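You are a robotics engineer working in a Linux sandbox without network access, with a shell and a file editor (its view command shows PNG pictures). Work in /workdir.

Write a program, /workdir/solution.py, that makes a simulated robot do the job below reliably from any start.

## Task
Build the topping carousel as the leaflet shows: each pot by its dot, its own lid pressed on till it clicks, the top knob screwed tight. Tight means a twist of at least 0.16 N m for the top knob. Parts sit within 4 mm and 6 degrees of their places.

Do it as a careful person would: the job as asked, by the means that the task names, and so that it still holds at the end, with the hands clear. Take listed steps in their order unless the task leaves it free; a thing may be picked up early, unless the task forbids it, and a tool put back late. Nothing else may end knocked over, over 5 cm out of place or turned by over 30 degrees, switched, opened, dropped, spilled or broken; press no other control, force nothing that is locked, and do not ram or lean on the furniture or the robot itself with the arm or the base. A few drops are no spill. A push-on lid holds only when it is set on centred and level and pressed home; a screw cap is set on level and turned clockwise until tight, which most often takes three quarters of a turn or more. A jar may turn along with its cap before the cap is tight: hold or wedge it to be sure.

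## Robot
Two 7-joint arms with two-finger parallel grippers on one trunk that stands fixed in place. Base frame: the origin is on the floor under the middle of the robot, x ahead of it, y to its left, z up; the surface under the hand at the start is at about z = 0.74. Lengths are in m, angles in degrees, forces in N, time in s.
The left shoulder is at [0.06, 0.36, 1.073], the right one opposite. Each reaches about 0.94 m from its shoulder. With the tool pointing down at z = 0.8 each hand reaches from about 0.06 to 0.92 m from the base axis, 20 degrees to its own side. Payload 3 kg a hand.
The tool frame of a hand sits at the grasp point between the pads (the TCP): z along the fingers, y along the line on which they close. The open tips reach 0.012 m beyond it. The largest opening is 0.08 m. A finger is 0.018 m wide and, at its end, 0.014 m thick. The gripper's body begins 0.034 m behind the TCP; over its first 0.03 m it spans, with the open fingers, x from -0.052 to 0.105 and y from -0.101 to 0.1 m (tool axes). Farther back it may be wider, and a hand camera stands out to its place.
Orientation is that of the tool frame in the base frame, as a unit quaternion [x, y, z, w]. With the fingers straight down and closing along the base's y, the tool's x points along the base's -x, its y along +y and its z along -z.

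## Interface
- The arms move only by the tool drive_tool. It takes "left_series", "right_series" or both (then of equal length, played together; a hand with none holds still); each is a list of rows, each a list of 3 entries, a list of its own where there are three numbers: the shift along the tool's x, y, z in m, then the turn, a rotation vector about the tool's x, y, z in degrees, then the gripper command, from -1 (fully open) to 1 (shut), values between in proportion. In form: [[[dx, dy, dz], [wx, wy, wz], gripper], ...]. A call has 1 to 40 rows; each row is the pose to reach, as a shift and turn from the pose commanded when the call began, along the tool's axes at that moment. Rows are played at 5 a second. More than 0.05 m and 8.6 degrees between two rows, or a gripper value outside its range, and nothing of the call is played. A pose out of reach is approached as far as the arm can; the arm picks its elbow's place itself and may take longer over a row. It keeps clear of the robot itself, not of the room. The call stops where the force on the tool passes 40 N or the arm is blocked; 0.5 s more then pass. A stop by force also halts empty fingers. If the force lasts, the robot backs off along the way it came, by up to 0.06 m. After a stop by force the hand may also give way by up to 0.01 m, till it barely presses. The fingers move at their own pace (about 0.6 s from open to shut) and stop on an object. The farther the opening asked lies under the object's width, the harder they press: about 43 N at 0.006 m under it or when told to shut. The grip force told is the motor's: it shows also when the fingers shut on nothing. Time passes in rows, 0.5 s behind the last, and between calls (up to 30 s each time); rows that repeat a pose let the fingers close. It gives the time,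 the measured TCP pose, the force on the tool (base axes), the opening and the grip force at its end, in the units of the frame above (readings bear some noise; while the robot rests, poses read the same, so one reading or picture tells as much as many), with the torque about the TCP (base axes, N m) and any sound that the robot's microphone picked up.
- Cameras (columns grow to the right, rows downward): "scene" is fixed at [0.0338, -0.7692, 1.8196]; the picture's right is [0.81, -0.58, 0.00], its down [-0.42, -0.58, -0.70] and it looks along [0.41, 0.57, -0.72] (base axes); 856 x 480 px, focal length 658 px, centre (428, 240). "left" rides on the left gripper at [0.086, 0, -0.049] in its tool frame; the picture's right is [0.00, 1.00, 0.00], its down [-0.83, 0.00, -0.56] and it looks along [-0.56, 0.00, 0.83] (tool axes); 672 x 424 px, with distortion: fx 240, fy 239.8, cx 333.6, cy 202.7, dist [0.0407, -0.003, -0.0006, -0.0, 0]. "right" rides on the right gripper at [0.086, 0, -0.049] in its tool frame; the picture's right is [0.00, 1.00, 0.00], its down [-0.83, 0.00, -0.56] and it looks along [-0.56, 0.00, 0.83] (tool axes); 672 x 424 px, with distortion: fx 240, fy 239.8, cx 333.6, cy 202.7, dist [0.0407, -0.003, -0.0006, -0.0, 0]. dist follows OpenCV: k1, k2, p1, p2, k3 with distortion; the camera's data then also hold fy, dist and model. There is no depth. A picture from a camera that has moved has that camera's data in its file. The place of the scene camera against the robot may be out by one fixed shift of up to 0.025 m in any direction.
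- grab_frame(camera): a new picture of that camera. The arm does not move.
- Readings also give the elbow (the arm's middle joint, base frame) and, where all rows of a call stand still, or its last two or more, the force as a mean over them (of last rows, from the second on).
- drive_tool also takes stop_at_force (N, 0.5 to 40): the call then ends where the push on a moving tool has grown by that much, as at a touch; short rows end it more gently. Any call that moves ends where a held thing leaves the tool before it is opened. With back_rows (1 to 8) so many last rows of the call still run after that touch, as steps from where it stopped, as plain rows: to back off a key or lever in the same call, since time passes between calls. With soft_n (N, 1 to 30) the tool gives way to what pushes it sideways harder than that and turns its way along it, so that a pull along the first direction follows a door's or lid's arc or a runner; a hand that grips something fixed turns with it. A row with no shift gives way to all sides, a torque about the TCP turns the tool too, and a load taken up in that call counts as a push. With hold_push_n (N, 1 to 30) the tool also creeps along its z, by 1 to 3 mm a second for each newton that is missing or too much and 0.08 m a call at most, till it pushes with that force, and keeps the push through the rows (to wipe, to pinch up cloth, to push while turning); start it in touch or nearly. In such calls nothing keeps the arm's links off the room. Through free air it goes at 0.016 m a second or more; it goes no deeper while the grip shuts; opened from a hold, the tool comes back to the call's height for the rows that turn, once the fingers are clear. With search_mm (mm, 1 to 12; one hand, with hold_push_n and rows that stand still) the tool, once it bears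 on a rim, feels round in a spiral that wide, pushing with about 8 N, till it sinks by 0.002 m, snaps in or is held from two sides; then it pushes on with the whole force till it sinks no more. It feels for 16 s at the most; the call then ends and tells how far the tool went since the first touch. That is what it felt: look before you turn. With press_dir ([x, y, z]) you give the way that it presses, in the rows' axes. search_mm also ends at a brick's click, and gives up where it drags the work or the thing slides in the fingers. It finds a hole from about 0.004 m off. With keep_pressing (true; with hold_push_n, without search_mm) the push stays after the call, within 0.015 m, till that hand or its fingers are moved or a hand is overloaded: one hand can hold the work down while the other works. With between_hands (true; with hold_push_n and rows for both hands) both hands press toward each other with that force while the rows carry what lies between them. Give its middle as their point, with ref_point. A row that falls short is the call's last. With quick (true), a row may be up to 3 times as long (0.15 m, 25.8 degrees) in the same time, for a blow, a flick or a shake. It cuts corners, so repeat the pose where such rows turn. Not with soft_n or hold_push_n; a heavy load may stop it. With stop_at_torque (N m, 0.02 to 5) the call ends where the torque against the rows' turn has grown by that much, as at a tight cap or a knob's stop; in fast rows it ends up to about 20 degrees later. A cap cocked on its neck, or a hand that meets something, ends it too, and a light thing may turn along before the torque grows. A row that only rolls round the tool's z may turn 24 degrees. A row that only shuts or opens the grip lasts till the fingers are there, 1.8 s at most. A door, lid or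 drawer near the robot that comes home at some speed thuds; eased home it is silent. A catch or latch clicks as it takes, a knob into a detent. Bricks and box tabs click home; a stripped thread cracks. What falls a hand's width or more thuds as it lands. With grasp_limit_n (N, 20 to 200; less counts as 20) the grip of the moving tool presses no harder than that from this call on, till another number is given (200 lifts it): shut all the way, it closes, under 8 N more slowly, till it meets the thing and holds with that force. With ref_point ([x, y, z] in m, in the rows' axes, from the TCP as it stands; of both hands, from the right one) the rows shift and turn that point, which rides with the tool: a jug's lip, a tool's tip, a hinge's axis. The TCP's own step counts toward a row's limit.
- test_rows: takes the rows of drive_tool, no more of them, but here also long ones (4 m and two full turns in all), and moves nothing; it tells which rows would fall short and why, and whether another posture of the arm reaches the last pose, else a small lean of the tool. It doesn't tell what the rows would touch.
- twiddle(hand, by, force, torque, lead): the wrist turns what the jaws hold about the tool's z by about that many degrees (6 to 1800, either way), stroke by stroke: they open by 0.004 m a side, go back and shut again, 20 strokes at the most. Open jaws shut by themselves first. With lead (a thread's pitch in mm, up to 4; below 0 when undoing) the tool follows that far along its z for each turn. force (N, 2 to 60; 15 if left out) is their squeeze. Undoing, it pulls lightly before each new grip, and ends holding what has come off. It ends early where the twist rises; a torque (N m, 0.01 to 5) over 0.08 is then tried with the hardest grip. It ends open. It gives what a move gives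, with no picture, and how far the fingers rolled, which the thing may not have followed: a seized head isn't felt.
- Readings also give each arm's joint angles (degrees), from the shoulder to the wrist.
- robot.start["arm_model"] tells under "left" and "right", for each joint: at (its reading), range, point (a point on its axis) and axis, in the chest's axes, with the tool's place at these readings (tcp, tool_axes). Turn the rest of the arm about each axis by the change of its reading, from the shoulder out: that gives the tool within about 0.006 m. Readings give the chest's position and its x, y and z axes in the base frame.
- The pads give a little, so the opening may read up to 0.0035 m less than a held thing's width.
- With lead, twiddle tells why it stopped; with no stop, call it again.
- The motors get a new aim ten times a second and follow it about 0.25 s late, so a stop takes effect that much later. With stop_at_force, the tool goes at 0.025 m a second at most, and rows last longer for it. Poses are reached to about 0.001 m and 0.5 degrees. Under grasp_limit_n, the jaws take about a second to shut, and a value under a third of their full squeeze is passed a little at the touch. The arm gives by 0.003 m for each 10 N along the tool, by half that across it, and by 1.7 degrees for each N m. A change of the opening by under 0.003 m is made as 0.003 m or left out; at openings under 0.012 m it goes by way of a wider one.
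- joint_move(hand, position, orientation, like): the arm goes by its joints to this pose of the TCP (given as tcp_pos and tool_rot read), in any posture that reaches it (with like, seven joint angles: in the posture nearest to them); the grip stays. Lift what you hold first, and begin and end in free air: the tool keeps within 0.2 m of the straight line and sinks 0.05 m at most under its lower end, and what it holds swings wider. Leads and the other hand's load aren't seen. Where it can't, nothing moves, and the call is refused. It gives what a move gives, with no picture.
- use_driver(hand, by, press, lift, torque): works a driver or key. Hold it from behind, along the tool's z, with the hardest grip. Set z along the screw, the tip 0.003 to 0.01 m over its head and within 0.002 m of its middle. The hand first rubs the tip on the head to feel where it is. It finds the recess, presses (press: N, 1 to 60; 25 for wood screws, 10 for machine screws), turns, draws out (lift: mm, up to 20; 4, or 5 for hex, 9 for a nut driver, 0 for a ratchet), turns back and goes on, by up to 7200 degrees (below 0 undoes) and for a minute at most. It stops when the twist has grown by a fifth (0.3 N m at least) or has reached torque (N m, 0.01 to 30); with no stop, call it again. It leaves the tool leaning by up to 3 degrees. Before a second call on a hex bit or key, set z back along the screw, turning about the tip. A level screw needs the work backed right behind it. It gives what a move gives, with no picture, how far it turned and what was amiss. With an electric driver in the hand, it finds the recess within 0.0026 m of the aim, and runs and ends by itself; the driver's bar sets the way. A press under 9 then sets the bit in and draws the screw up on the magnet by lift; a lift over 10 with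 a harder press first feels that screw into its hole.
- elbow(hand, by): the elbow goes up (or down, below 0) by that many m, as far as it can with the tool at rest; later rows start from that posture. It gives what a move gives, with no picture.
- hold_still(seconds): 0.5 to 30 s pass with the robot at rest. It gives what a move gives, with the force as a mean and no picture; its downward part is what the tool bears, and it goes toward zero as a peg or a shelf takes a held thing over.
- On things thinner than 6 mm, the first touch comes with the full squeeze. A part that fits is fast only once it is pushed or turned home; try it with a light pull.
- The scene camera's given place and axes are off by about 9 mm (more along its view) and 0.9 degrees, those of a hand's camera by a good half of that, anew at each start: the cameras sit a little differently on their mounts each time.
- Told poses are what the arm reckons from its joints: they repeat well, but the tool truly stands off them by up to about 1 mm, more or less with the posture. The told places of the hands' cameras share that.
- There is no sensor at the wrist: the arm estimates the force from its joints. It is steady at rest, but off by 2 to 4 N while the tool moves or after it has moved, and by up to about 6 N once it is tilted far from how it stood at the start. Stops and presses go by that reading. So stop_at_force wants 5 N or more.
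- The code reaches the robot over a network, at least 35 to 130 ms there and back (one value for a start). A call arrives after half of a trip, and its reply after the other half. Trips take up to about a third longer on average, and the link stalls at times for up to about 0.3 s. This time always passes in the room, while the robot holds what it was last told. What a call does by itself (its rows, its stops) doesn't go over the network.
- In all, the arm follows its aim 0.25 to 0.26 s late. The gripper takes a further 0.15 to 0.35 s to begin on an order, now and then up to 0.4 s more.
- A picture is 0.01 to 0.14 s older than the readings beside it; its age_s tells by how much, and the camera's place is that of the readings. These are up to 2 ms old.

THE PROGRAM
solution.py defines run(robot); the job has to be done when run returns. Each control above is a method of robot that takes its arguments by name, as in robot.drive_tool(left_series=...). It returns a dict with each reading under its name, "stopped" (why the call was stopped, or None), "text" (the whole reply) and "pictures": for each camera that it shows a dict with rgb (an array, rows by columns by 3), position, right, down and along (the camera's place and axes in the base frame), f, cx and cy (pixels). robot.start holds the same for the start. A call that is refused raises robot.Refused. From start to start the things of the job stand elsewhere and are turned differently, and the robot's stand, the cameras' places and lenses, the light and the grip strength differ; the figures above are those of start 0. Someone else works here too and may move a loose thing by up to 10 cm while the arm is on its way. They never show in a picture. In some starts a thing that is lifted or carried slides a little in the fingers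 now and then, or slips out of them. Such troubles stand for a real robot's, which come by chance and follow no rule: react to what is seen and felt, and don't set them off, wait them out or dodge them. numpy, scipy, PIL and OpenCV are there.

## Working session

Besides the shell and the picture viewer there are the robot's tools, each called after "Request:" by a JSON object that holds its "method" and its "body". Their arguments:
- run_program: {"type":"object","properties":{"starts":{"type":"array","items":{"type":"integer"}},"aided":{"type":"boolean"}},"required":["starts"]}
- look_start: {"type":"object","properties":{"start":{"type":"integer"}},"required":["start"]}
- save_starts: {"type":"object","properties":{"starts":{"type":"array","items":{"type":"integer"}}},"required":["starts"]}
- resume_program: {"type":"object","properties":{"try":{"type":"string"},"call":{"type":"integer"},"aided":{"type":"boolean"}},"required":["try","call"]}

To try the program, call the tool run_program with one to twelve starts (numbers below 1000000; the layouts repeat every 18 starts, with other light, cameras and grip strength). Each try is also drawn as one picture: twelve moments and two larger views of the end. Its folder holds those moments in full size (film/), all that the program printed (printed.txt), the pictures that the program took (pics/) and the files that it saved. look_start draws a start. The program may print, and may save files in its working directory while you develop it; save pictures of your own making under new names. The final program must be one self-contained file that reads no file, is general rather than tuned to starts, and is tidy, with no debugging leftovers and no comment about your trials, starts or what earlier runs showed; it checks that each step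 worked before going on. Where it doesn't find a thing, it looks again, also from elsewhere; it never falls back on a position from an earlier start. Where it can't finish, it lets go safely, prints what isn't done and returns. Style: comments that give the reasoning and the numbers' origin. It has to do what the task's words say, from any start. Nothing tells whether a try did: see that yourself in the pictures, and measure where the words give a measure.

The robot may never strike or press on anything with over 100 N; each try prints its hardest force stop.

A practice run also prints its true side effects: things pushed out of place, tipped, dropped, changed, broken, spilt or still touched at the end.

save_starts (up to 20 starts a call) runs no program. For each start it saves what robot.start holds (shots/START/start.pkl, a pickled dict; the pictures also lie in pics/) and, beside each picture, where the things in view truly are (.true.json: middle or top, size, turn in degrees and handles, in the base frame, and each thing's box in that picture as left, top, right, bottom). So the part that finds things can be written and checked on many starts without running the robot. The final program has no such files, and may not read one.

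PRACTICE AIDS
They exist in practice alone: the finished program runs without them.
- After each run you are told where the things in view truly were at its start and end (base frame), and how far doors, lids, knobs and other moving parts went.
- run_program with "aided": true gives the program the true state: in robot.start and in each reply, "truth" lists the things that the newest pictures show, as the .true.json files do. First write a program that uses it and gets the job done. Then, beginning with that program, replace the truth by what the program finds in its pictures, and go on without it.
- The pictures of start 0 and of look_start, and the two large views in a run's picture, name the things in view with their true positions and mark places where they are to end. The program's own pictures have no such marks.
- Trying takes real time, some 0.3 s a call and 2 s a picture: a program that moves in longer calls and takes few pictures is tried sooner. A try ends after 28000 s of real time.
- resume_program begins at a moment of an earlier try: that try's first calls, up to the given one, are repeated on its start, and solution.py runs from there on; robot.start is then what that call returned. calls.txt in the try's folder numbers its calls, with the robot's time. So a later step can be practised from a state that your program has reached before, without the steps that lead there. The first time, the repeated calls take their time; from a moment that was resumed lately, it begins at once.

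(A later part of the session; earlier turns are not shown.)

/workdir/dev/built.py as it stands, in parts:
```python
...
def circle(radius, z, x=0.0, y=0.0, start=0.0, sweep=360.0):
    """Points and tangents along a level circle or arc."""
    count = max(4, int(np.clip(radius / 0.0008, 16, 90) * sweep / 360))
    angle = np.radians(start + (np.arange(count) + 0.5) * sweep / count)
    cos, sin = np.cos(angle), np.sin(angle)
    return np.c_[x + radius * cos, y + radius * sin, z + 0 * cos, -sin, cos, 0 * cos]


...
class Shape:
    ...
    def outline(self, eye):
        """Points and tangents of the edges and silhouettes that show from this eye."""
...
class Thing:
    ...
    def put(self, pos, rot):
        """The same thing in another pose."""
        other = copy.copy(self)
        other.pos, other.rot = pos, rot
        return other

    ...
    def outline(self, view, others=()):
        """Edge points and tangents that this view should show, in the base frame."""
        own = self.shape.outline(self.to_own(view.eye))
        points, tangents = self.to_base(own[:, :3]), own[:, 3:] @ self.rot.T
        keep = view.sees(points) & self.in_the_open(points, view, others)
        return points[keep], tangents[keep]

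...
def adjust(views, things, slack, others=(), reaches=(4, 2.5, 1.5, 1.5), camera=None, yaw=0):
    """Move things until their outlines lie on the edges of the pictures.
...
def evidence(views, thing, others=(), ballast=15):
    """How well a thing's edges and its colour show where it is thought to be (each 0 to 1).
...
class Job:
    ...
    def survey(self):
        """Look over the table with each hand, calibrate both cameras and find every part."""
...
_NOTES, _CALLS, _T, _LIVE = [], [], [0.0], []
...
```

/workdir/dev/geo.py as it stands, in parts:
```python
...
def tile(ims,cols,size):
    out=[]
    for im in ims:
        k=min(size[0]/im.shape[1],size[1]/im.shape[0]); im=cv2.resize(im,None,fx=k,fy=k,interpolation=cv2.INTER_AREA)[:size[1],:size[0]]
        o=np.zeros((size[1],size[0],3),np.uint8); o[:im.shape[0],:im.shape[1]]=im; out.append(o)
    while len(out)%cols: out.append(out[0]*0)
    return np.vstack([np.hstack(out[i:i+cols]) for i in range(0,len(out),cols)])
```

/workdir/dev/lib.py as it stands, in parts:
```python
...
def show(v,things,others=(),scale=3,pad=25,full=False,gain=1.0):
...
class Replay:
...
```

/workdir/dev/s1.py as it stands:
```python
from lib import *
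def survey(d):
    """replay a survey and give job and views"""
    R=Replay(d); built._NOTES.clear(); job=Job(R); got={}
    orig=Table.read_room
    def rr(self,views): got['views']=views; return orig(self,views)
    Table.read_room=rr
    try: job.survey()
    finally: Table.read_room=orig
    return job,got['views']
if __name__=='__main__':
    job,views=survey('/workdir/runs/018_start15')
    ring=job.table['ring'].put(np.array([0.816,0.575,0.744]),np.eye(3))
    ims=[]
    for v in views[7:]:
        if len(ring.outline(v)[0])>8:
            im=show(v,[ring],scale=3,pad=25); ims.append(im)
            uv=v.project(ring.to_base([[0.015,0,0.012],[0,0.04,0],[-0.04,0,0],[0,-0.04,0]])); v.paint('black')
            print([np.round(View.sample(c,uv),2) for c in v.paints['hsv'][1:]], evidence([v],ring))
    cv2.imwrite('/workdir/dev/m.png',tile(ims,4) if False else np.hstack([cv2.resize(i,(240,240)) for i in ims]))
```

```bash
cd /workdir; tail -n +351 dev/src/60_job*; cat dev/s4.py dev/lib.py dev/build.py
```

```text
        return False

    def pull_out(self, thing):
        """Draw a thing from under the turntable. The hand comes down outside the rim, and leans
        so that its open fingers can slide in below it."""
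        turntable, options = self.table["turntable"], []
        out = PULL * heading(bearing(thing.pos - turntable.pos))
        for arm, pitch, shallow in itertools.product(self.arms, (22, -20, -35, -48), SHALLOWS):
            tcps = thing.grip_point(YAWS, pitch, shallow)
            points = arm.body(np.c_[tcps, YAWS, np.full(len(YAWS), pitch)], OPEN)[1]
            cost = (self.costs(arm, tcps, YAWS, pitch, OPEN - CLEARANCE, [thing, turntable])
                    + self.costs(arm, tcps + out, YAWS, pitch, OPEN - CLEARANCE, [thing]) + 2 * shallow)
            across = abs(wrap(YAWS - bearing(out), 180)) < 12
            cost[~across | self.table.meets_turntable(points).any(1)] = np.inf
            options.append((cost.min(), arm, tcps[cost.argmin()], YAWS[cost.argmin()], pitch))
        cost, arm, tcp, yaw, pitch = min(options, key=lambda entry: entry[0])
        note("pull", thing.name, cost, arm.side, yaw, pitch)  # DBG
        if np.isinf(cost):
            return False
        thing.doubted = True
        self.take_turn(arm)
        self.travel(arm, tcp + out + HOVER * UP, yaw, pitch, OPEN)
        if not (arm.move(tcp + out, step=0.005, stop_at_force=7) or arm.move(tcp, step=0.005, stop_at_force=7)):
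            arm.move(opening=0, rest=3)
            arm.move(tcp + out + 0.002 * UP, step=0.005, stop_at_force=15)
            arm.move(opening=OPEN, rest=3)
        arm.move(tcp + out, step=0.01)
        arm.rise(HOVER)
        return True

    def make_room(self, thing):
        """Move the loose neighbour that most likely keeps the hands from a thing or its seat."""
        places = thing.pos, self.table.seat(thing)[1]
        near = [(min(apart(other.pos, place) for place in places) - other.top + TABLE_Z, other)
                for other in self.table.known() if not other.done and other is not thing]
        for gap, other in sorted(near, key=lambda entry: entry[0]):
            if gap < 0.1 and (self.stand_up if other.tilt > 8 else self.move_aside)(other, places):
                return
        thing.doubted = True
        raise Trouble("no hand could get at it")

    def advance(self, thing):
        """Take a part one step nearer to its seat: upright, then within one hand's reach, then home."""
        for other in self.table.known():
            self.table.rest(other)
        if self.table.overhung(thing) and self.pull_out(thing):
            return
        if thing.tilt > 8:
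            if not self.stand_up(thing):
                self.make_room(thing)
        elif grip := self.grip_to_seat(thing):
            self.pick(thing, grip)
            self.place(thing, grip)
            self.inspect(thing, grip.arm)
        elif not self.move_aside(thing):
            self.make_room(thing)

    # ------------------------------------------------------------------------ handling

    def pick(self, thing, grip):
        arm, table = grip.arm, self.table
        self.tried[thing.name].append(grip)
        self.take_turn(arm)
        thing.doubted = True                   # should the way there fail, it gets a fresh look
        self.travel(arm, thing.grip_point(*grip[1:4]) + HOVER * UP, grip.yaw, grip.pitch, thing.width + CLEARANCE)
        # A second look follows with the fingertips just over the thing, as it may be moved meanwhile.
        for span, height in ((0.012, thing.top + 0.022), (0.004, 0)):
            view = arm.look()
            table.watch(view, [thing])
            thing.doubted = not table.confirm([view], thing, span)
            if any(other.doubted and apart(other.pos, thing.pos) < 0.25 for other in table.known()):
                raise Trouble("something has been moved")
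            if height and thing.kind == "lid" and shows_other_face(view, thing, table.known()):
                thing.turn_over()
                raise Trouble("it lies the other way round")
            table.rest(thing)
            point = thing.grip_point(*grip[1:4])
            if arm.move(at_height(point, max(point[2], height)), step=0.005, rest=1, stop_at_force=7):
                if arm.tcp[2] > point[2] + 0.003:      # a touch any lower is a tray's rim
                    thing.doubted = True
                    raise Trouble("the hand met something on the way down")
                arm.move(arm.tcp + 0.0015 * UP)
        arm.move(opening=0, rest=3)
        if abs(arm.width - thing.width) > (0.003 if thing.tilt < 8 else 0.005):
            thing.doubted = True
            raise Trouble("the fingers did not close on it")
        # The jaws centre it along their line.
        thing.pos = thing.pos + arm.tool[:, 1] * ((arm.tcp - point) @ arm.tool[:, 1])
        self.came_from = [at_height(thing.pos, table.level(thing.pos))] * bool(thing.plumb and thing.pos[2] < TABLE_Z + 0.01)
        arm.take(thing)
        arm.heard = ""

    def remeasure(self, arm, view):
        """See how the held thing lies in the fingers, and return the pitch that sets it upright.

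        It can slide in the pads' plane, turn about the closing line, and roll between the pads as
        they shut. What it seems to be off along that line is the camera's error, which the seat
        in the same picture shares.
        """
        thing, (yaw, pitch) = arm.held, arm.angles()
        before = thing.pos, thing.rot
        spin = 6 * (thing.kind in FLAT)
        align([view], thing, 0.0045, (), range(-spin, spin + 1, 2), np.arange(-0.018, 0.004, 0.0015), 0.0015)
        adjust([view], [thing], (0.004, 0.002, 0.004, 0, 5, spin), yaw=yaw)
        edges = evidence([view], thing)[0]
        lean = np.degrees(np.arcsin(thing.rot[:, 2] @ heading(yaw)))
        note("in hand", thing.name, ((thing.pos - before[0]) @ about_z(yaw) * 1000).round(1), "lean %.1f e %.2f" % (lean, edges))  # DBG
        # A thing that has slid far may have tipped as well, so it has to match clearly.
        slid = np.linalg.norm(thing.pos - before[0]) > 0.008 or arm.width < arm.span - 0.003
        # Pitching the hand makes up for a lean, except for the knob, which is turned about the tool's z.
        if edges < SEEN + 0.2 * slid or abs(lean) > (3.5 if thing.kind == "knob" else 12):
            thing.pos, thing.rot, thing.doubted = *before, True
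            raise Trouble("it does not lie in the fingers as it should")
        if abs(lean) < 2 or thing.kind == "knob":      # within the fit's scatter
            thing.rot, lean = about_z(thing.yaw), 0
        arm.take(thing)
        return pitch + lean

    def set_down(self, arm, spot, yaw, pitch):
        thing, down = arm.held, spot + stand_off(arm.load(), pitch) * UP
        self.travel(arm, down + BERTH * UP, yaw, pitch)
        arm.move(down - (0.002 + SAG * thing.doubted) * UP, step=0.0015, stop_at_force=6)
        arm.let_go()
        upright = thing.tilt < 35 and not thing.doubted
        if upright:
            thing.pos, thing.rot = at_height(thing.pos, spot[2]), about_z(thing.yaw)
        arm.rise(HOVER)
        thing.doubted = not (upright and abs(pitch) < 45 and self.table.confirm([arm.look()], thing, 0.012))

    def line_up(self, thing, grip):
        """Carry the held thing over its seat, measure both there, and bring it down to the mouth."""
        arm, table = grip.arm, self.table
        yaw, pitch = grip.end_yaw, grip.pitch
        for _ in range(3):
            guide, seat, _ = table.seat(thing)
            over = at_height(seat, self.hover_height(thing))
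            self.travel(arm, arm.tcp_for(over, tool_rotation(yaw, pitch)), yaw, pitch)
            view = arm.look()
            pitch = self.remeasure(arm, view)
            if thing.kind == "turntable":      # it hides the foot, last seen just before
                break
            if not table.confirm_base([view]):
                table["foot"].doubted = True
                raise Trouble("the carousel is not where it was")
            if (guide.kind == "pot" and not table.confirm([view], guide, 0.005)
                    or guide.kind == "tier" and not table.confirm_tier([view])):
                guide.doubted = True
                raise Trouble(f"the {guide.name} is not in its place")
            if apart(table.seat(thing)[1], seat) < 0.012:
                break
        _, seat, mouth = table.seat(thing)
        if thing.kind == "tier":
            yaw += wrap(*table.turn_due(thing))
        table["foot"].doubted = True           # should what follows fail, it gets a fresh look
        if arm.move(arm.tcp_for(at_height(seat, mouth + 0.008), tool_rotation(yaw, pitch)), yaw, pitch,
                    step=0.005, rest=1, stop_at_force=7):
            raise Trouble("something is in the way")

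    def place(self, thing, grip):
        """Put the held thing in its seat, and let go of it."""
        arm, table = grip.arm, self.table
        # A knob that is on its stud already stays there: lifted, it might take the carousel along.
        if thing.kind != "knob" or apart(thing.pos, table["foot"].pos) > 0.006:
            self.line_up(thing, grip)
        _, seat, mouth = table.seat(thing)
        if thing.kind == "knob":
            self.screw_on(arm, seat)
        else:
            if thing.kind in STACK:
                self.thread(arm, self.release_height(thing))
            else:
                self.sink(arm, seat, mouth)
            if thing.kind == "lid":
                self.press(arm, seat)
            elif thing.kind == "bottle":
                self.steer_tier(arm)
            arm.let_go()
        table["foot"].doubted = False
        table.settle(thing, seat)

    def feel_for_bore(self, arm):
        arm.move(rest=1, hold_push_n=10, search_mm=4, press_dir=(-UP @ arm.aim_tool).tolist())

    def thread(self, arm, depth):
        """Slide the held part down the spindle. It may stand on the tip, and it may catch where
        the stud widens into the shaft, 0.013 m lower."""
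        thing, past = arm.held, SPINDLE_TIP - 0.02
        for _ in range(3):
            if thing.pos[2] < past + 0.002 or not arm.lower(past):
                break
            self.feel_for_bore(arm)
        if thing.pos[2] > past + 0.002:
            raise Trouble("it did not go onto the spindle")
        for _ in range(4):                     # the bore has 0.3 mm of play and rubs on the way
            if thing.pos[2] > depth + 0.008:
                arm.lower(depth + 0.005, step=0.004, force=14)
        if thing.pos[2] > depth + 0.015:
            raise Trouble("it sticks on the spindle")
        if thing.pos[2] > depth + 0.001:
            arm.lower(depth - 0.002 * (thing.kind in ("spacer", "tier")))

    def sink(self, arm, seat, mouth):
        """Lower the held thing into its seat. If it lands on the rim, lift it and try a little
        to the side: rubbing round would only spin the turntable."""
        thing = arm.held
        for offset in 0.0016 * np.array(NUDGES) @ about_z(arm.angles()[0]).T:
            if offset.any():
                arm.move(arm.tcp_for(at_height(seat + offset, mouth + 0.006)), step=0.003, rest=1)
            arm.lower(seat[2] - 0.004)
            if thing.pos[2] < (seat[2] + mouth) / 2:
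                return
            arm.rise(0.007)
        raise Trouble("it did not go into its seat")

    def press(self, arm, seat):
        """Most lids snap home between 14 and 20 N. A call is cut off at 40 N, and the arm
        gives by 0.003 m for each 10 N, so the aim lies well below the seat."""
        for push, below in ((25, 0.016), (32, 0.02)):
            if "snap" not in arm.heard:
                arm.lower(seat[2] - below, step=0.001, force=max(5, push - max(3, arm.force[2])))
        if "snap" not in arm.heard:
            raise Trouble("it did not click")

    def steer_tier(self, arm):
        """With the bottle in its well as a handle, turn the tier back onto its line."""
        turntable = self.table["turntable"]
        lever = arm.held.pos - turntable.pos
        turn = wrap(turntable.yaw - bearing(lever), 180)
        note("steer %.1f" % turn)  # DBG
        if abs(turn) > 1.5:                    # the well's play is worth 1 degree
            arm.move(arm.aim + about_z(turn) @ lever - lever + 0.002 * UP, step=0.002, rest=1, stop_at_force=8)

    def screw_on(self, arm, seat):
        """Set the knob on the stud and turn it till it is tight."""
        knob = arm.held
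        if knob.pos[2] > SPINDLE_TIP + 0.004:
            arm.lower(SPINDLE_TIP - 0.008, step=0.001, force=5)
            # In its bore it sits only 0.003 m lower than on the tip, so the hand always feels round.
            self.feel_for_bore(arm)
            note("KNOB at %.1f" % (knob.pos[2] * 1000))  # DBG
            if knob.pos[2] > SPINDLE_TIP - 0.002:
                raise Trouble("it did not go onto the stud")
        arm.held, knob.doubted, stops = None, True, 0
        # The thread takes six turns. One stop may be a false reading, so it takes two.
        for _ in range(10):
            stops += arm.twiddle(720, TIGHT)
            if stops == 2:
                knob.doubted = False
                return
            # The hand lags behind the sinking knob, so the open jaws go down to where it ends.
            arm.move(at_height(arm.aim, seat[2] + knob.shape.grip[0]), pitch=0, step=0.003, stop_at_force=10)
        raise Trouble("it did not come tight")

    def inspect(self, thing, arm):
        """Draw the hand up and see whether the thing sits where it belongs. If one picture
        leaves doubt, the thing is looked at from all round before the next step."""
        table = self.table
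        arm.rise(max(HOVER, SPINDLE_TIP + 0.03 - arm.aim[2] if thing.kind in STACK else 0))
        view = arm.look()
        table.confirm_base([view])
        table.watch(view, [thing])
        aside, lean = (0.001, 0) if thing.kind in STACK else (0.002, 3)
        slack = aside, aside, 0.004, lean, lean, table.slack(thing)[5]
        if table.confirm([view], thing, 0.0015, slack, lifts=np.arange(0, 0.012, 0.002)) and table.seated(thing):
            table.settle(thing, thing.pos)
        else:
            thing.doubted = True

    def put_back(self, arm):
        """Set the held thing on the table, where it came from if that can be done."""
        thing = arm.held
        if apart(thing.pos, self.table["foot"].pos) < 0.1:
            with contextlib.suppress(Trouble):     # straight up and out of its seat
                arm.rise(max(0, self.hover_height(thing) - thing.pos[2]))
        for spot in self.came_from + self.table.free_spots(thing, (0.45, thing.pos[1])):
            if arm.held and (landing := self.landing(arm, thing, arm.load(), *arm.angles(), [spot])):
                with contextlib.suppress(Trouble):
                    self.set_down(arm, *landing, arm.angles()[1])
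        if arm.held:                           # there is no way to a free spot: down where it is
            with contextlib.suppress(Trouble):
                arm.lower(TABLE_Z, step=0.003)
            thing.doubted = True
            arm.let_go()

    def recover(self):
        """Leave both hands empty and raised."""
        for arm in self.arms:
            with contextlib.suppress(Trouble):
                if arm.held:
                    self.put_back(arm)
                if not arm.parked:
                    arm.move(opening=min(OPEN, max(arm.opening, arm.width + CLEARANCE)), rest=2)
                    arm.rise(max(0, 0.96 - arm.aim[2]))

    def build(self):
        """Work through the leaflet. Each round first finds whatever has gone from its place."""
        self.survey()
        table, rounds = self.table, collections.Counter()
        for thing in table.things:
            thing.doubted = thing.pos is None
        while True:
            thing = (next((thing for thing in table.things[::-1] if thing.doubted), None)
                     or next((table[name] for name in ORDER if not table[name].done), None))
            if thing is None:
                return
            step = self.find if thing.doubted or thing.pos is None else self.advance
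            # A part that is out of sight gets three searches of the whole table.
            rounds[thing, step] += 1 if thing.pos is not None else TRIES / 3
            if rounds[thing, step] > TRIES:
                return
            note("=====", thing.name, step.__name__)  # DBG
            try:
                step(thing)
            except Trouble as trouble:
                print(f"{thing.name}: {trouble}")
                note("TROUBLE", thing.name, trouble)  # DBG
                self.recover()


def run(robot):
    job = Job(robot)
    try:
        job.build()
    except Trouble as trouble:
        print(trouble)
    for arm in job.arms:
        with contextlib.suppress(Trouble):
            job.park(arm)
    missing = [name for name in ORDER if not job.table[name].done]
    print("Not done: " + ", ".join(missing) if missing else "The carousel is built.")
    return job  # DBG
"""Replay the surveys and compare with the truth."""
from s1 import *
for r in sys.argv[1:]:
    d='/workdir/runs/'+r
    try: job,views=survey(d)
    except Exception as e: print(r,'FAILED',repr(e)); continue
    n=int(r.split('start')[1]); tr={}
    for c in [Replay(d).start]+[c[2] for c in Replay(d).calls[:38]]:
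        tr.update({ {'top knob':'knob'}.get(k,k):v for k,v in truth(c.get('truth') or []).items()})
    err={t.name:np.linalg.norm(t.pos-tr[t.name])*1000 for t in job.table.known() if t.name in tr}
    lev=[t.name for t in job.table.known() if t.name in tr and abs(job.table.level(t.pos)-tr[t.name][2])>0.002]
    sc=sorted((float(l.split()[-1]),' '.join(l.split()[3:5])) for l in built._NOTES if ' found ' in l)[:2]
    print(r,'missing',[t.name for t in job.table.things if t.pos is None],'n',len(err),'worst',err and max((round(float(v),1),k) for k,v in err.items()),'level',lev,sc)
    print('     ',*[l[11:].replace('array','') for l in built._NOTES if ' trays ' in l or ' leaflet ' in l],flush=True)
import glob,pickle,json,time,sys,os
sys.path.insert(0,'/workdir/dev')
import build
from built import *
import built
from geo import tile
np.set_printoptions(precision=4,suppress=True,linewidth=170)
def lview(l,cam): return View(l['pic'],cam,l['w'])
def show(v,things,others=(),scale=3,pad=25,full=False,gain=1.0):
    P=[t.outline(v,others)[0] for t in things]; P=np.vstack(P); H,W=v.image.shape[:2]
    uv=v.project(P) if len(P) else np.array([[0,0],[W,H]])
    lo=np.clip(uv.min(0)-pad,0,[W-10,H-10]).astype(int); hi=np.clip(uv.max(0)+pad,10,[W,H]).astype(int)
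    if full: lo=np.array([0,0]); hi=np.array([W,H])
    im=np.clip(v.image*gain*(0.6+0.4*v.free[...,None]),0,255).astype(np.uint8)
    im=cv2.resize(im[lo[1]:hi[1],lo[0]:hi[0],::-1],None,fx=scale,fy=scale,interpolation=cv2.INTER_CUBIC)
    for q in (uv-lo+0.5)*scale-0.5: cv2.circle(im,(int(round(q[0])),int(round(q[1]))),1,(255,255,0),-1)
    return im[::-1,::-1].copy()
NAMES={'marble foot':'foot','bearing ring':'ring','turntable':'turntable','salsa pot':'red pot','sour cream pot':'white pot','guacamole pot':'green pot','cheese dip pot':'orange pot','pickled onion pot':'purple pot','sweet corn pot':'yellow pot','spacer column':'spacer','bottle tier':'tier','red sauce bottle':'red bottle','green sauce bottle':'green bottle'}
def truth(lst): return {NAMES.get(t['name'],t['name']):np.array([t['centre'][0],t['centre'][1],t['foot_top_z'][0]]) for t in lst}

class End(Exception): pass
class Replay:
    replay=True
    class Refused(Exception): pass
    def __init__(s,d):
        s.d=d; s.start,s.calls=pickle.load(open(d+'/calls.pkl','rb')); s.i=0
        s.files=[f for f in sorted(glob.glob(d+'/pics/*.png'),key=lambda f:int(os.path.basename(f).split('_')[0])) if int(os.path.basename(f).split('_')[0])>0]
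        s.pic={i:f for i,f in zip([i for i,c in enumerate(s.calls) if c[0]=='grab_frame'],s.files)}
    def picture(s,i):
        c=s.calls[i][1]['camera']; return dict(s.calls[i][2]['pictures'][c],rgb=cv2.imread(s.pic[i])[:,:,::-1].copy())
    def __getattr__(s,name):
        def call(**kw):
            if s.i>=len(s.calls) or s.calls[s.i][0]!=name: raise End(f'{s.i} {name}')
            r=dict(s.calls[s.i][2])
            if name=='grab_frame': r['pictures']={kw['camera']:s.picture(s.i)}
            s.i+=1; return r
        return call
# A stand-in that follows the rows exactly, to check the control flow without the simulator.
class Ideal:
    replay=True
    class Refused(Exception): pass
    def __init__(s,n):
        s.start=pickle.load(open(f'/workdir/shots/{n}/start.pkl','rb')); s.state=dict(s.start)

def spy(d, calls, what=None):
    """Replay a run and draw the fits made at these call numbers."""
    R=Replay(d); built._NOTES.clear(); built._CALLS.clear(); shots=[]
    orig=built.evidence
    def ev(views,thing,others=()):
        r=orig(views,thing,others)
        if R.i in calls and sys._getframe(1).f_code.co_name in ('confirm','seen_in_hand') and (what is None or what in thing.name):
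            im=show(views[0],[thing],others,scale=2 if thing.kind not in('turntable','foot') else 1,pad=18)
            cv2.putText(im,f'{R.i} {thing.name} {r[0]:.2f}',(2,12),0,0.45,(255,255,255),1); shots.append(im)
        if R.i>max(calls): raise End
        return r
    built.evidence=ev
    try: built.run(R)
    except End as e: print('end',e)
    finally: built.evidence=orig
    return shots
import glob,sys,re
src=''.join(open(f).read() for f in sorted(glob.glob('/workdir/dev/src/[0-9]*.py')))
dev=src+open('/workdir/dev/debug.py').read()
open('/workdir/dev/built.py','w').write(dev)
if __name__=='__main__':
    final=''.join(l for l in src.splitlines(True) if '# DBG' not in l)
    open('/workdir/solution.py','w').write(final if 'final' in sys.argv else dev+(open('/workdir/dev/faults.py').read() if 'faults' in sys.argv else ''))
    compile(final,'f','exec'); print(len(final.splitlines()),'lines')
```

```bash
cd /workdir; cat dev/s1.py; ls runs/040_start60 runs/040_start60/pics | head -50; head -60 runs/040_start60/notes.txt
```

```text
from lib import *
def survey(d):
    """replay a survey and give job and views"""
    R=Replay(d); built._NOTES.clear(); job=Job(R); got={}
    orig=Table.read_room
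    def rr(self,views): got['views']=views; return orig(self,views)
    Table.read_room=rr
    try: job.survey()
    finally: Table.read_room=orig
    return job,got['views']
if __name__=='__main__':
    job,views=survey('/workdir/runs/018_start15')
    ring=job.table['ring'].put(np.array([0.816,0.575,0.744]),np.eye(3))
    ims=[]
    for v in views[7:]:
        if len(ring.outline(v)[0])>8:
            im=show(v,[ring],scale=3,pad=25); ims.append(im)
            uv=v.project(ring.to_base([[0.015,0,0.012],[0,0.04,0],[-0.04,0,0],[0,-0.04,0]])); v.paint('black')
            print([np.round(View.sample(c,uv),2) for c in v.paints['hsv'][1:]], evidence([v],ring))
    cv2.imwrite('/workdir/dev/m.png',tile(ims,4) if False else np.hstack([cv2.resize(i,(240,240)) for i in ims]))
runs/040_start60:
calls.pkl
calls.txt
film
film.png
notes.txt
pics
printed.txt
solution.py

runs/040_start60/pics:
000_left.json
000_left.png
000_right.json
000_right.png
000_scene.json
000_scene.png
008_right.json
008_right.png
011_right.json
011_right.png
013_right.json
013_right.png
016_right.json
016_right.png
018_right.json
018_right.png
021_right.json
021_right.png
023_right.json
023_right.png
027_right.json
027_right.png
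030_right.json
030_right.png
032_right.json
032_right.png
035_right.json
035_right.png
037_right.json
037_right.png
040_right.json
040_right.png
042_right.json
042_right.png
046_right.json
046_right.png
049_right.json
049_right.png
051_right.json
  1    1.3     mv l goal [0.5259 0.2847 1.1   ] -0/0 err [0.3 0.1 0.1] F [ 1.3 -1.9  1. ] w 0.0799 j [  3 -14   6 130   2  64   8]  
  2    2.5     mv r goal [ 0.4818 -0.0565  1.1   ] 0/0 err [-0.6  0.2  0.7] F [-0.4 -0.2 -1.3] w 0.0799 j [ 31  -6   4 121   0  65  35]  
  2    2.5 route left cost 0.47 top 1.150 low 1.107 aside 0.00 n 8
  3    5.6     mv l goal [0.33 0.47 1.15] 0/0 err [ 0.4 -0.1  0.2] F [ 0.6 -2.1  0.8] w 0.0799 j [ -8 -51 -11 149  -8  81 -13]  
  4    6.8 straighten left [-22.7, -49.9, 0.4, 149.5, 0.3, 80.5, -22.5]
  4    6.8 route right cost 0.20 top 1.167 low 1.114 aside 0.05 n 6
  5    7.8     mv r goal [ 0.4817 -0.0565  1.1136] 0/0 err [-0.1 -0.7 -0.1] F [-0.6  0.2 -1.9] w 0.0799 j [ 31  -7   4 120   1  67  35]  
  6   10.4     mv r goal [ 0.574  -0.1308  1.1675] 0/-28 err [ 0.3 -0.3 -0.2] F [-1.5  0.5 -0.2] w 0.0799 j [ 22  20  -2  76  10 111  21]  
  7   10.4 route right cost 0.26 top 1.167 low 1.143 aside 0.05 n 14
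  8   14.9     mv r goal [ 0.6258 -0.1221  1.1404] 85/-25 err [-0.4 -0.6  0.2] F [-0.2  1.3  1.1] w 0.0799 j [ 24  19   7  82 -23  94 -53]  
  9   14.9 route right cost 0.22 top 1.140 low 1.118 aside 0.08 n 12
 10   19.0     mv r goal [ 0.6723 -0.0318  1.1157] 160/-30 err [ 0.5 -0.2 -0.2] F [ 0.8 -0.2  0.5] w 0.0799 j [  20   16   15   98  -35   53 -109]  
 11   19.0   trial foot [0.67  0.251 0.74 ] e 0.43 c 0.97
 11   19.0   trial foot [0.673 0.262 0.74 ] e 0.40 c 0.97
 11   19.0   trial foot [0.671 0.259 0.74 ] e 0.41 c 0.97
 11   19.0   trial foot [0.684 0.251 0.74 ] e 0.30 c 0.97
 11   19.0   trial foot [0.651 0.257 0.74 ] e 0.28 c 0.93
 11   19.0   trial foot [0.679 0.314 0.74 ] e 0.22 c 0.69
 11   19.0   trial foot [0.661 0.232 0.74 ] e 0.23 c 0.83
 11   19.0   trial foot [0.646 0.216 0.74 ] e 0.23 c 0.69
 11   19.0 found foot [0.6704 0.2522 0.7399] -6.728e-17 0.2786
 11   19.0 route right cost 0.14 top 1.116 low 1.014 aside 0.06 n 7
 12   22.6     mv r goal [0.6907 0.0463 0.9933] 130/-5 err [ 0.  -0.4  0.1] F [0.  0.2 1.4] w 0.0799 j [ 23  43  16  68 -17  70 -89]  
 13   22.6 route right cost 0.22 top 0.993 low 0.971 aside 0.09 n 11
 14   26.6     mv r goal [0.5693 0.0527 0.9686] 70/-38 err [-0.1 -0.  -0.2] F [-0.1  0.8  0.8] w 0.0799 j [ 43  53   3  51 -18 110 -26]  
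 15   26.6 route right cost 0.18 top 0.976 low 0.969 aside 0.03 n 10
 16   30.4     mv r goal [0.5432 0.116  0.9761] 30/5 err [-0.1  0.1  0.2] F [ 0.3 -0.4  0.4] w 0.0799 j [43 25  2 99 -2 51 16]  
 17   30.4 route right cost 0.18 top 0.977 low 0.976 aside 0.06 n 10
 18   34.0     mv r goal [0.6414 0.09   0.9766] -25/-20 err [-0.  -0.4 -0.1] F [-0.9  0.6  0.8] w 0.0799 j [34 49 -1 58 18 85 54]  
 19   34.0 seat right [ 1.6791 -2.9488 -6.444 ] [-1.3359  0.278   0.7812] [0.36 0.66 0.45 0.59 0.   0.24 0.24]
 19   34.0 route right cost 0.40 top 1.167 low 1.008 aside 0.00 n 7
 20   35.5     mv r goal [0.6414 0.0899 1.0084] -25/-20 err [-0.  -0.4 -0.1] F [-1.   1.3 -0.5] w 0.0799 j [34 48 -1 54 18 89 56]  
 21   39.3     mv r goal [ 0.574  -0.1308  1.1675] 0/-28 err [-0.6  0.7  0.5] F [-2.9  0.8 -0.7] w 0.0799 j [ 22  20  -2  76  10 111  21]  
 22   39.3 route right cost 0.26 top 1.168 low 1.143 aside 0.05 n 14
 23   43.8     mv r goal [ 0.6258 -0.1221  1.1404] 85/-25 err [-0.3 -0.4  0.1] F [0.  1.5 0.6] w 0.0799 j [ 23  19   8  82 -22  94 -52]  
 24   43.8 route right cost 0.22 top 1.140 low 1.118 aside 0.08 n 12
 25   47.8     mv r goal [ 0.6723 -0.0318  1.1157] 160/-30 err [ 0.1 -0.2  0.4] F [1.2 0.2 1.4] w 0.0799 j [  19   16   15   98  -36   53 -108]  
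 26   47.8   trial foot [0.67  0.251 0.74 ] e 0.44 c 0.97
 26   47.8   trial foot [0.673 0.262 0.74 ] e 0.41 c 0.97
 26   47.8   trial foot [0.671 0.259 0.74 ] e 0.42 c 0.97
 26   47.8   trial foot [0.684 0.251 0.74 ] e 0.29 c 0.96
 26   47.8   trial foot [0.651 0.257 0.74 ] e 0.27 c 0.93
 26   47.8   trial foot [0.679 0.314 0.74 ] e 0.22 c 0.68
 26   47.8   trial foot [0.661 0.232 0.74 ] e 0.23 c 0.83
 26   47.8   trial foot [0.646 0.216 0.74 ] e 0.23 c 0.69
 26   47.8 found foot [0.67   0.2517 0.7399] -5.686e-17 0.2869
 26   47.8 route right cost 0.14 top 1.116 low 1.014 aside 0.06 n 7
 27   51.3     mv r goal [0.6903 0.0459 0.9932] 130/-5 err [0.2 0.1 0.2] F [0.  0.8 0.3] w 0.0799 j [ 23  43  17  68 -17  70 -89]  
 28   51.3 route right cost 0.22 top 0.993 low 0.971 aside 0.09 n 11
 29   55.2     mv r goal [0.5689 0.0523 0.9686] 70/-38 err [-0.5  0.  -0.1] F [-0.8  1.3  2.8] w 0.0799 j [ 44  53   2  52 -17 110 -26]  
 30   55.2 route right cost 0.18 top 0.976 low 0.969 aside 0.03 n 10
 31   59.0     mv r goal [0.5429 0.1156 0.976 ] 30/5 err [ 0.3 -0.4  0.4] F [-0.8 -0.4  1.1] w 0.0799 j [43 25  2 99 -3 51 16]  
 32   59.0 route right cost 0.18 top 0.977 low 0.976 aside 0.06 n 10
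 33   62.7     mv r goal [0.6411 0.0895 0.9766] -25/-20 err [ 0.4 -0.1  0. ] F [-2.2  0.9 -0.1] w 0.0799 j [34 49 -1 58 18 85 55]  
 34   62.7 seat right [ 5.4204 -3.8025 -8.7019] [-1.4066 -0.0746  0.9059] [0.36 0.66 0.4  0.37 0.   0.23 0.25]
 34   62.7 route right cost 0.39 top 1.167 low 1.008 aside 0.00 n 7
 35   64.3     mv r goal [0.6411 0.0895 1.0084] -25/-20 err [0.1 0.1 0.8] F [-0.9  0.6  0.8] w 0.0799 j [34 48 -1 54 18 88 56]  
 36   68.1     mv r goal [ 0.574  -0.1308  1.1675] 0/-28 err [-0.5 -0.2  0. ] F [-0.9  0.8 -0.3] w 0.0799 j [ 21  20  -1  76  10 111  21]  
 37   68.1 route right cost 0.26 top 1.167 low 1.143 aside 0.05 n 14
 38   72.5     mv r goal [ 0.6258 -0.1221  1.1404] 85/-25 err [ 0.2  0.1 -0.1] F [-0.8  1.4  2.2] w 0.0799 j [ 23  19   8  82 -22  94 -52]  
```

```bash
cd /workdir/dev; cat > c1.py <<'E'
from lib import *
def grab(d, which=0):
    """Replay up to the first joint fit of each calibration; give views and anchor before it."""
    R=Replay(d); built._NOTES.clear(); job=Job(R); got=[]
    orig=built.adjust
    def ad(views,things,slack,others=(),reaches=(4,2.5,1.5,1.5),camera=None,yaw=0):
        if camera and reaches[0]>=12:
            got.append((views,things[0].put(things[0].pos.copy(),things[0].rot.copy()),camera))
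            if len(got)>which: raise End
        return orig(views,things,slack,others,reaches,camera,yaw)
    built.adjust=ad
    try: job.survey()
    except End: pass
    finally: built.adjust=orig
    return got[which]
if __name__=='__main__':
    views,foot,cam=grab('/workdir/runs/040_start60')
    true=foot.put(np.array([0.668,0.275,0.74]),np.eye(3))
    ims=[show(v,[true],scale=1,full=True) for v in views]
    cv2.imwrite('m.png',tile(ims,3,(560,354)))
E
grep -n "def tile" -A8 geo.py; python3 c1.py
```

```text
72:def tile(ims,cols,size):
73-    out=[]
74-    for im in ims:
75-        k=min(size[0]/im.shape[1],size[1]/im.shape[0]); im=cv2.resize(im,None,fx=k,fy=k,interpolation=cv2.INTER_AREA)[:size[1],:size[0]]
76-        o=np.zeros((size[1],size[0],3),np.uint8); o[:im.shape[0],:im.shape[1]]=im; out.append(o)
77-    while len(out)%cols: out.append(out[0]*0)
78-    return np.vstack([np.hstack(out[i:i+cols]) for i in range(0,len(out),cols)])
```

View /workdir/dev/m.png

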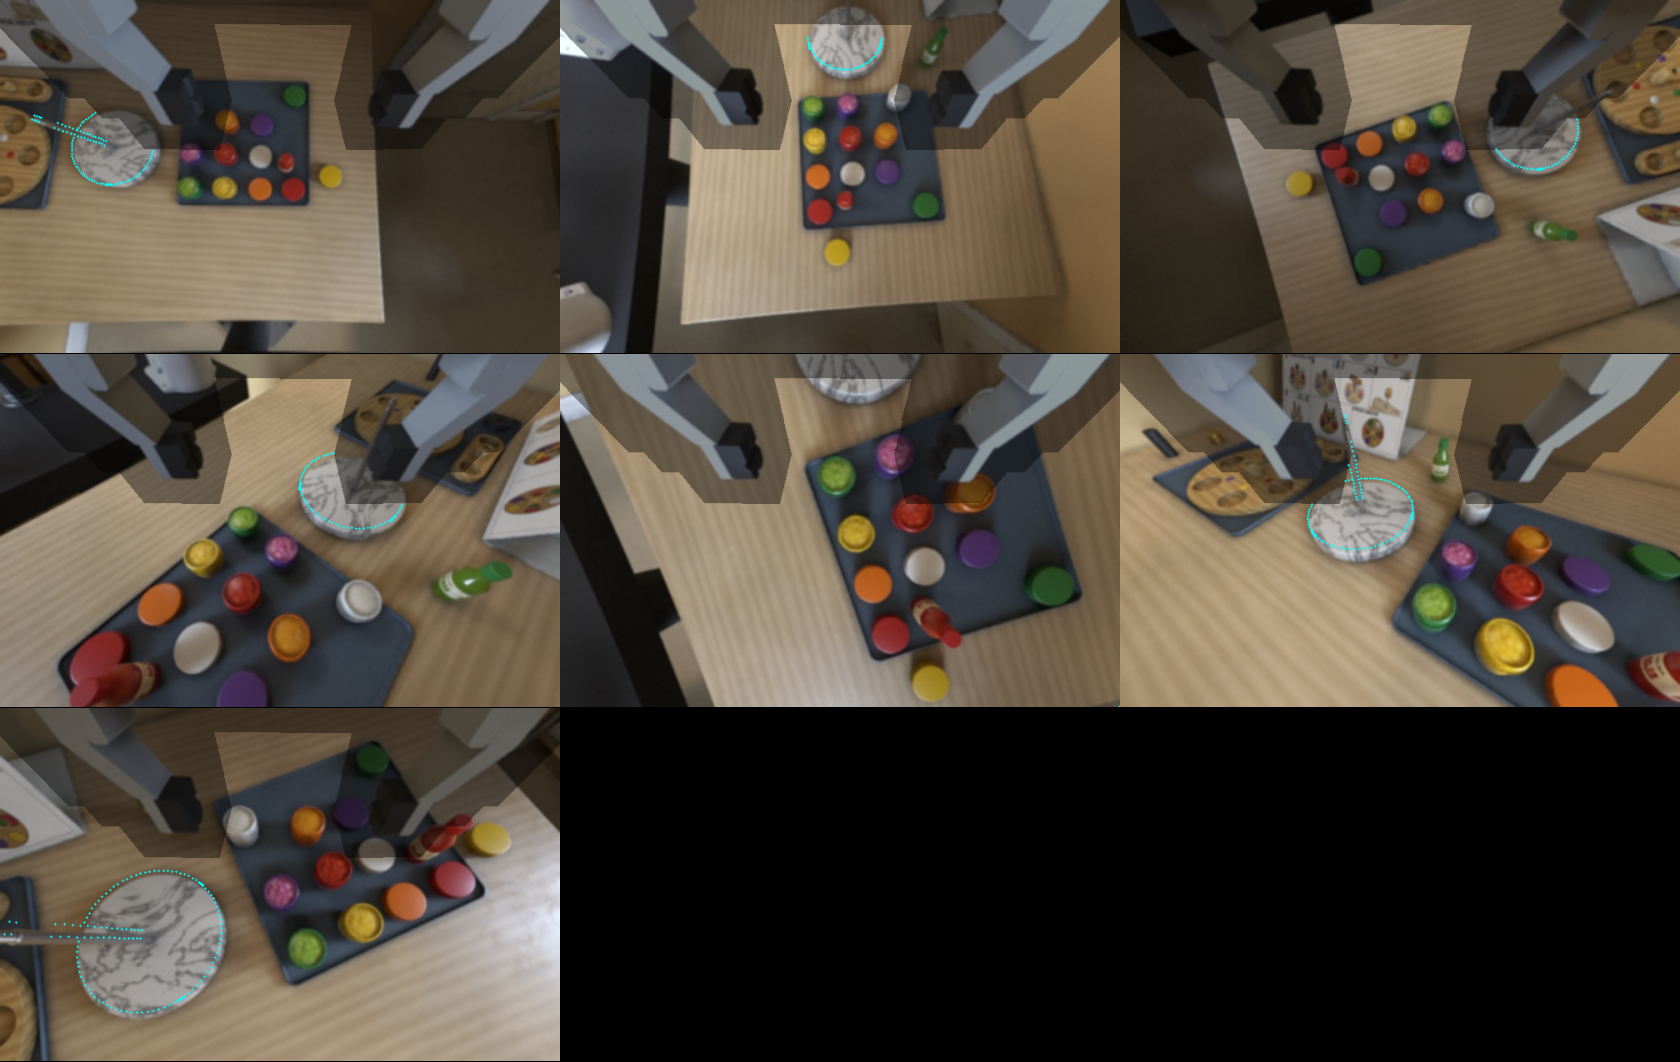

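```bash
cd /workdir/dev; cat > c2.py <<'E'
from c1 import *
views,foot,cam=grab('/workdir/runs/040_start60')
print(foot.pos)
wrong=foot.put(foot.pos.copy(),np.eye(3))
ims=[show(v,[wrong],scale=3) for v in views[:3]]
true=foot.put(np.array([0.668,0.275,0.74]),np.eye(3))
for reaches in ((12, 9, 6, 4), (3, 2, 1.5)):
    adjust(views, [true], (0.02, 0.02, 0.002, 0, 0, 5), (), reaches, cam)
print(true.pos,cam.shift*1000,Rotation.from_matrix(cam.turn).as_rotvec(degrees=True),[round(evidence([v],true)[0],2) for v in views])
sh=copy.copy(true.shape); sh.edges=np.vstack([sh.edges,circle(0.0943,0)]); true.shape=sh
ims+=[show(v,[true],scale=3) for v in views if len(true.outline(v)[0])>8]
cv2.imwrite('m.png',tile(ims,3,(520,380)))
E
python3 c2.py
```

```text
[0.6704 0.2522 0.7399]
[0.6666 0.2739 0.7373] [0.8954 4.71   4.7114] [-0.4308  0.2367 -0.6582] [np.float64(0.49), np.float64(0.59), np.float64(0.65), np.float64(0.61), 0.0, np.float64(0.6), np.float64(0.67)]
```

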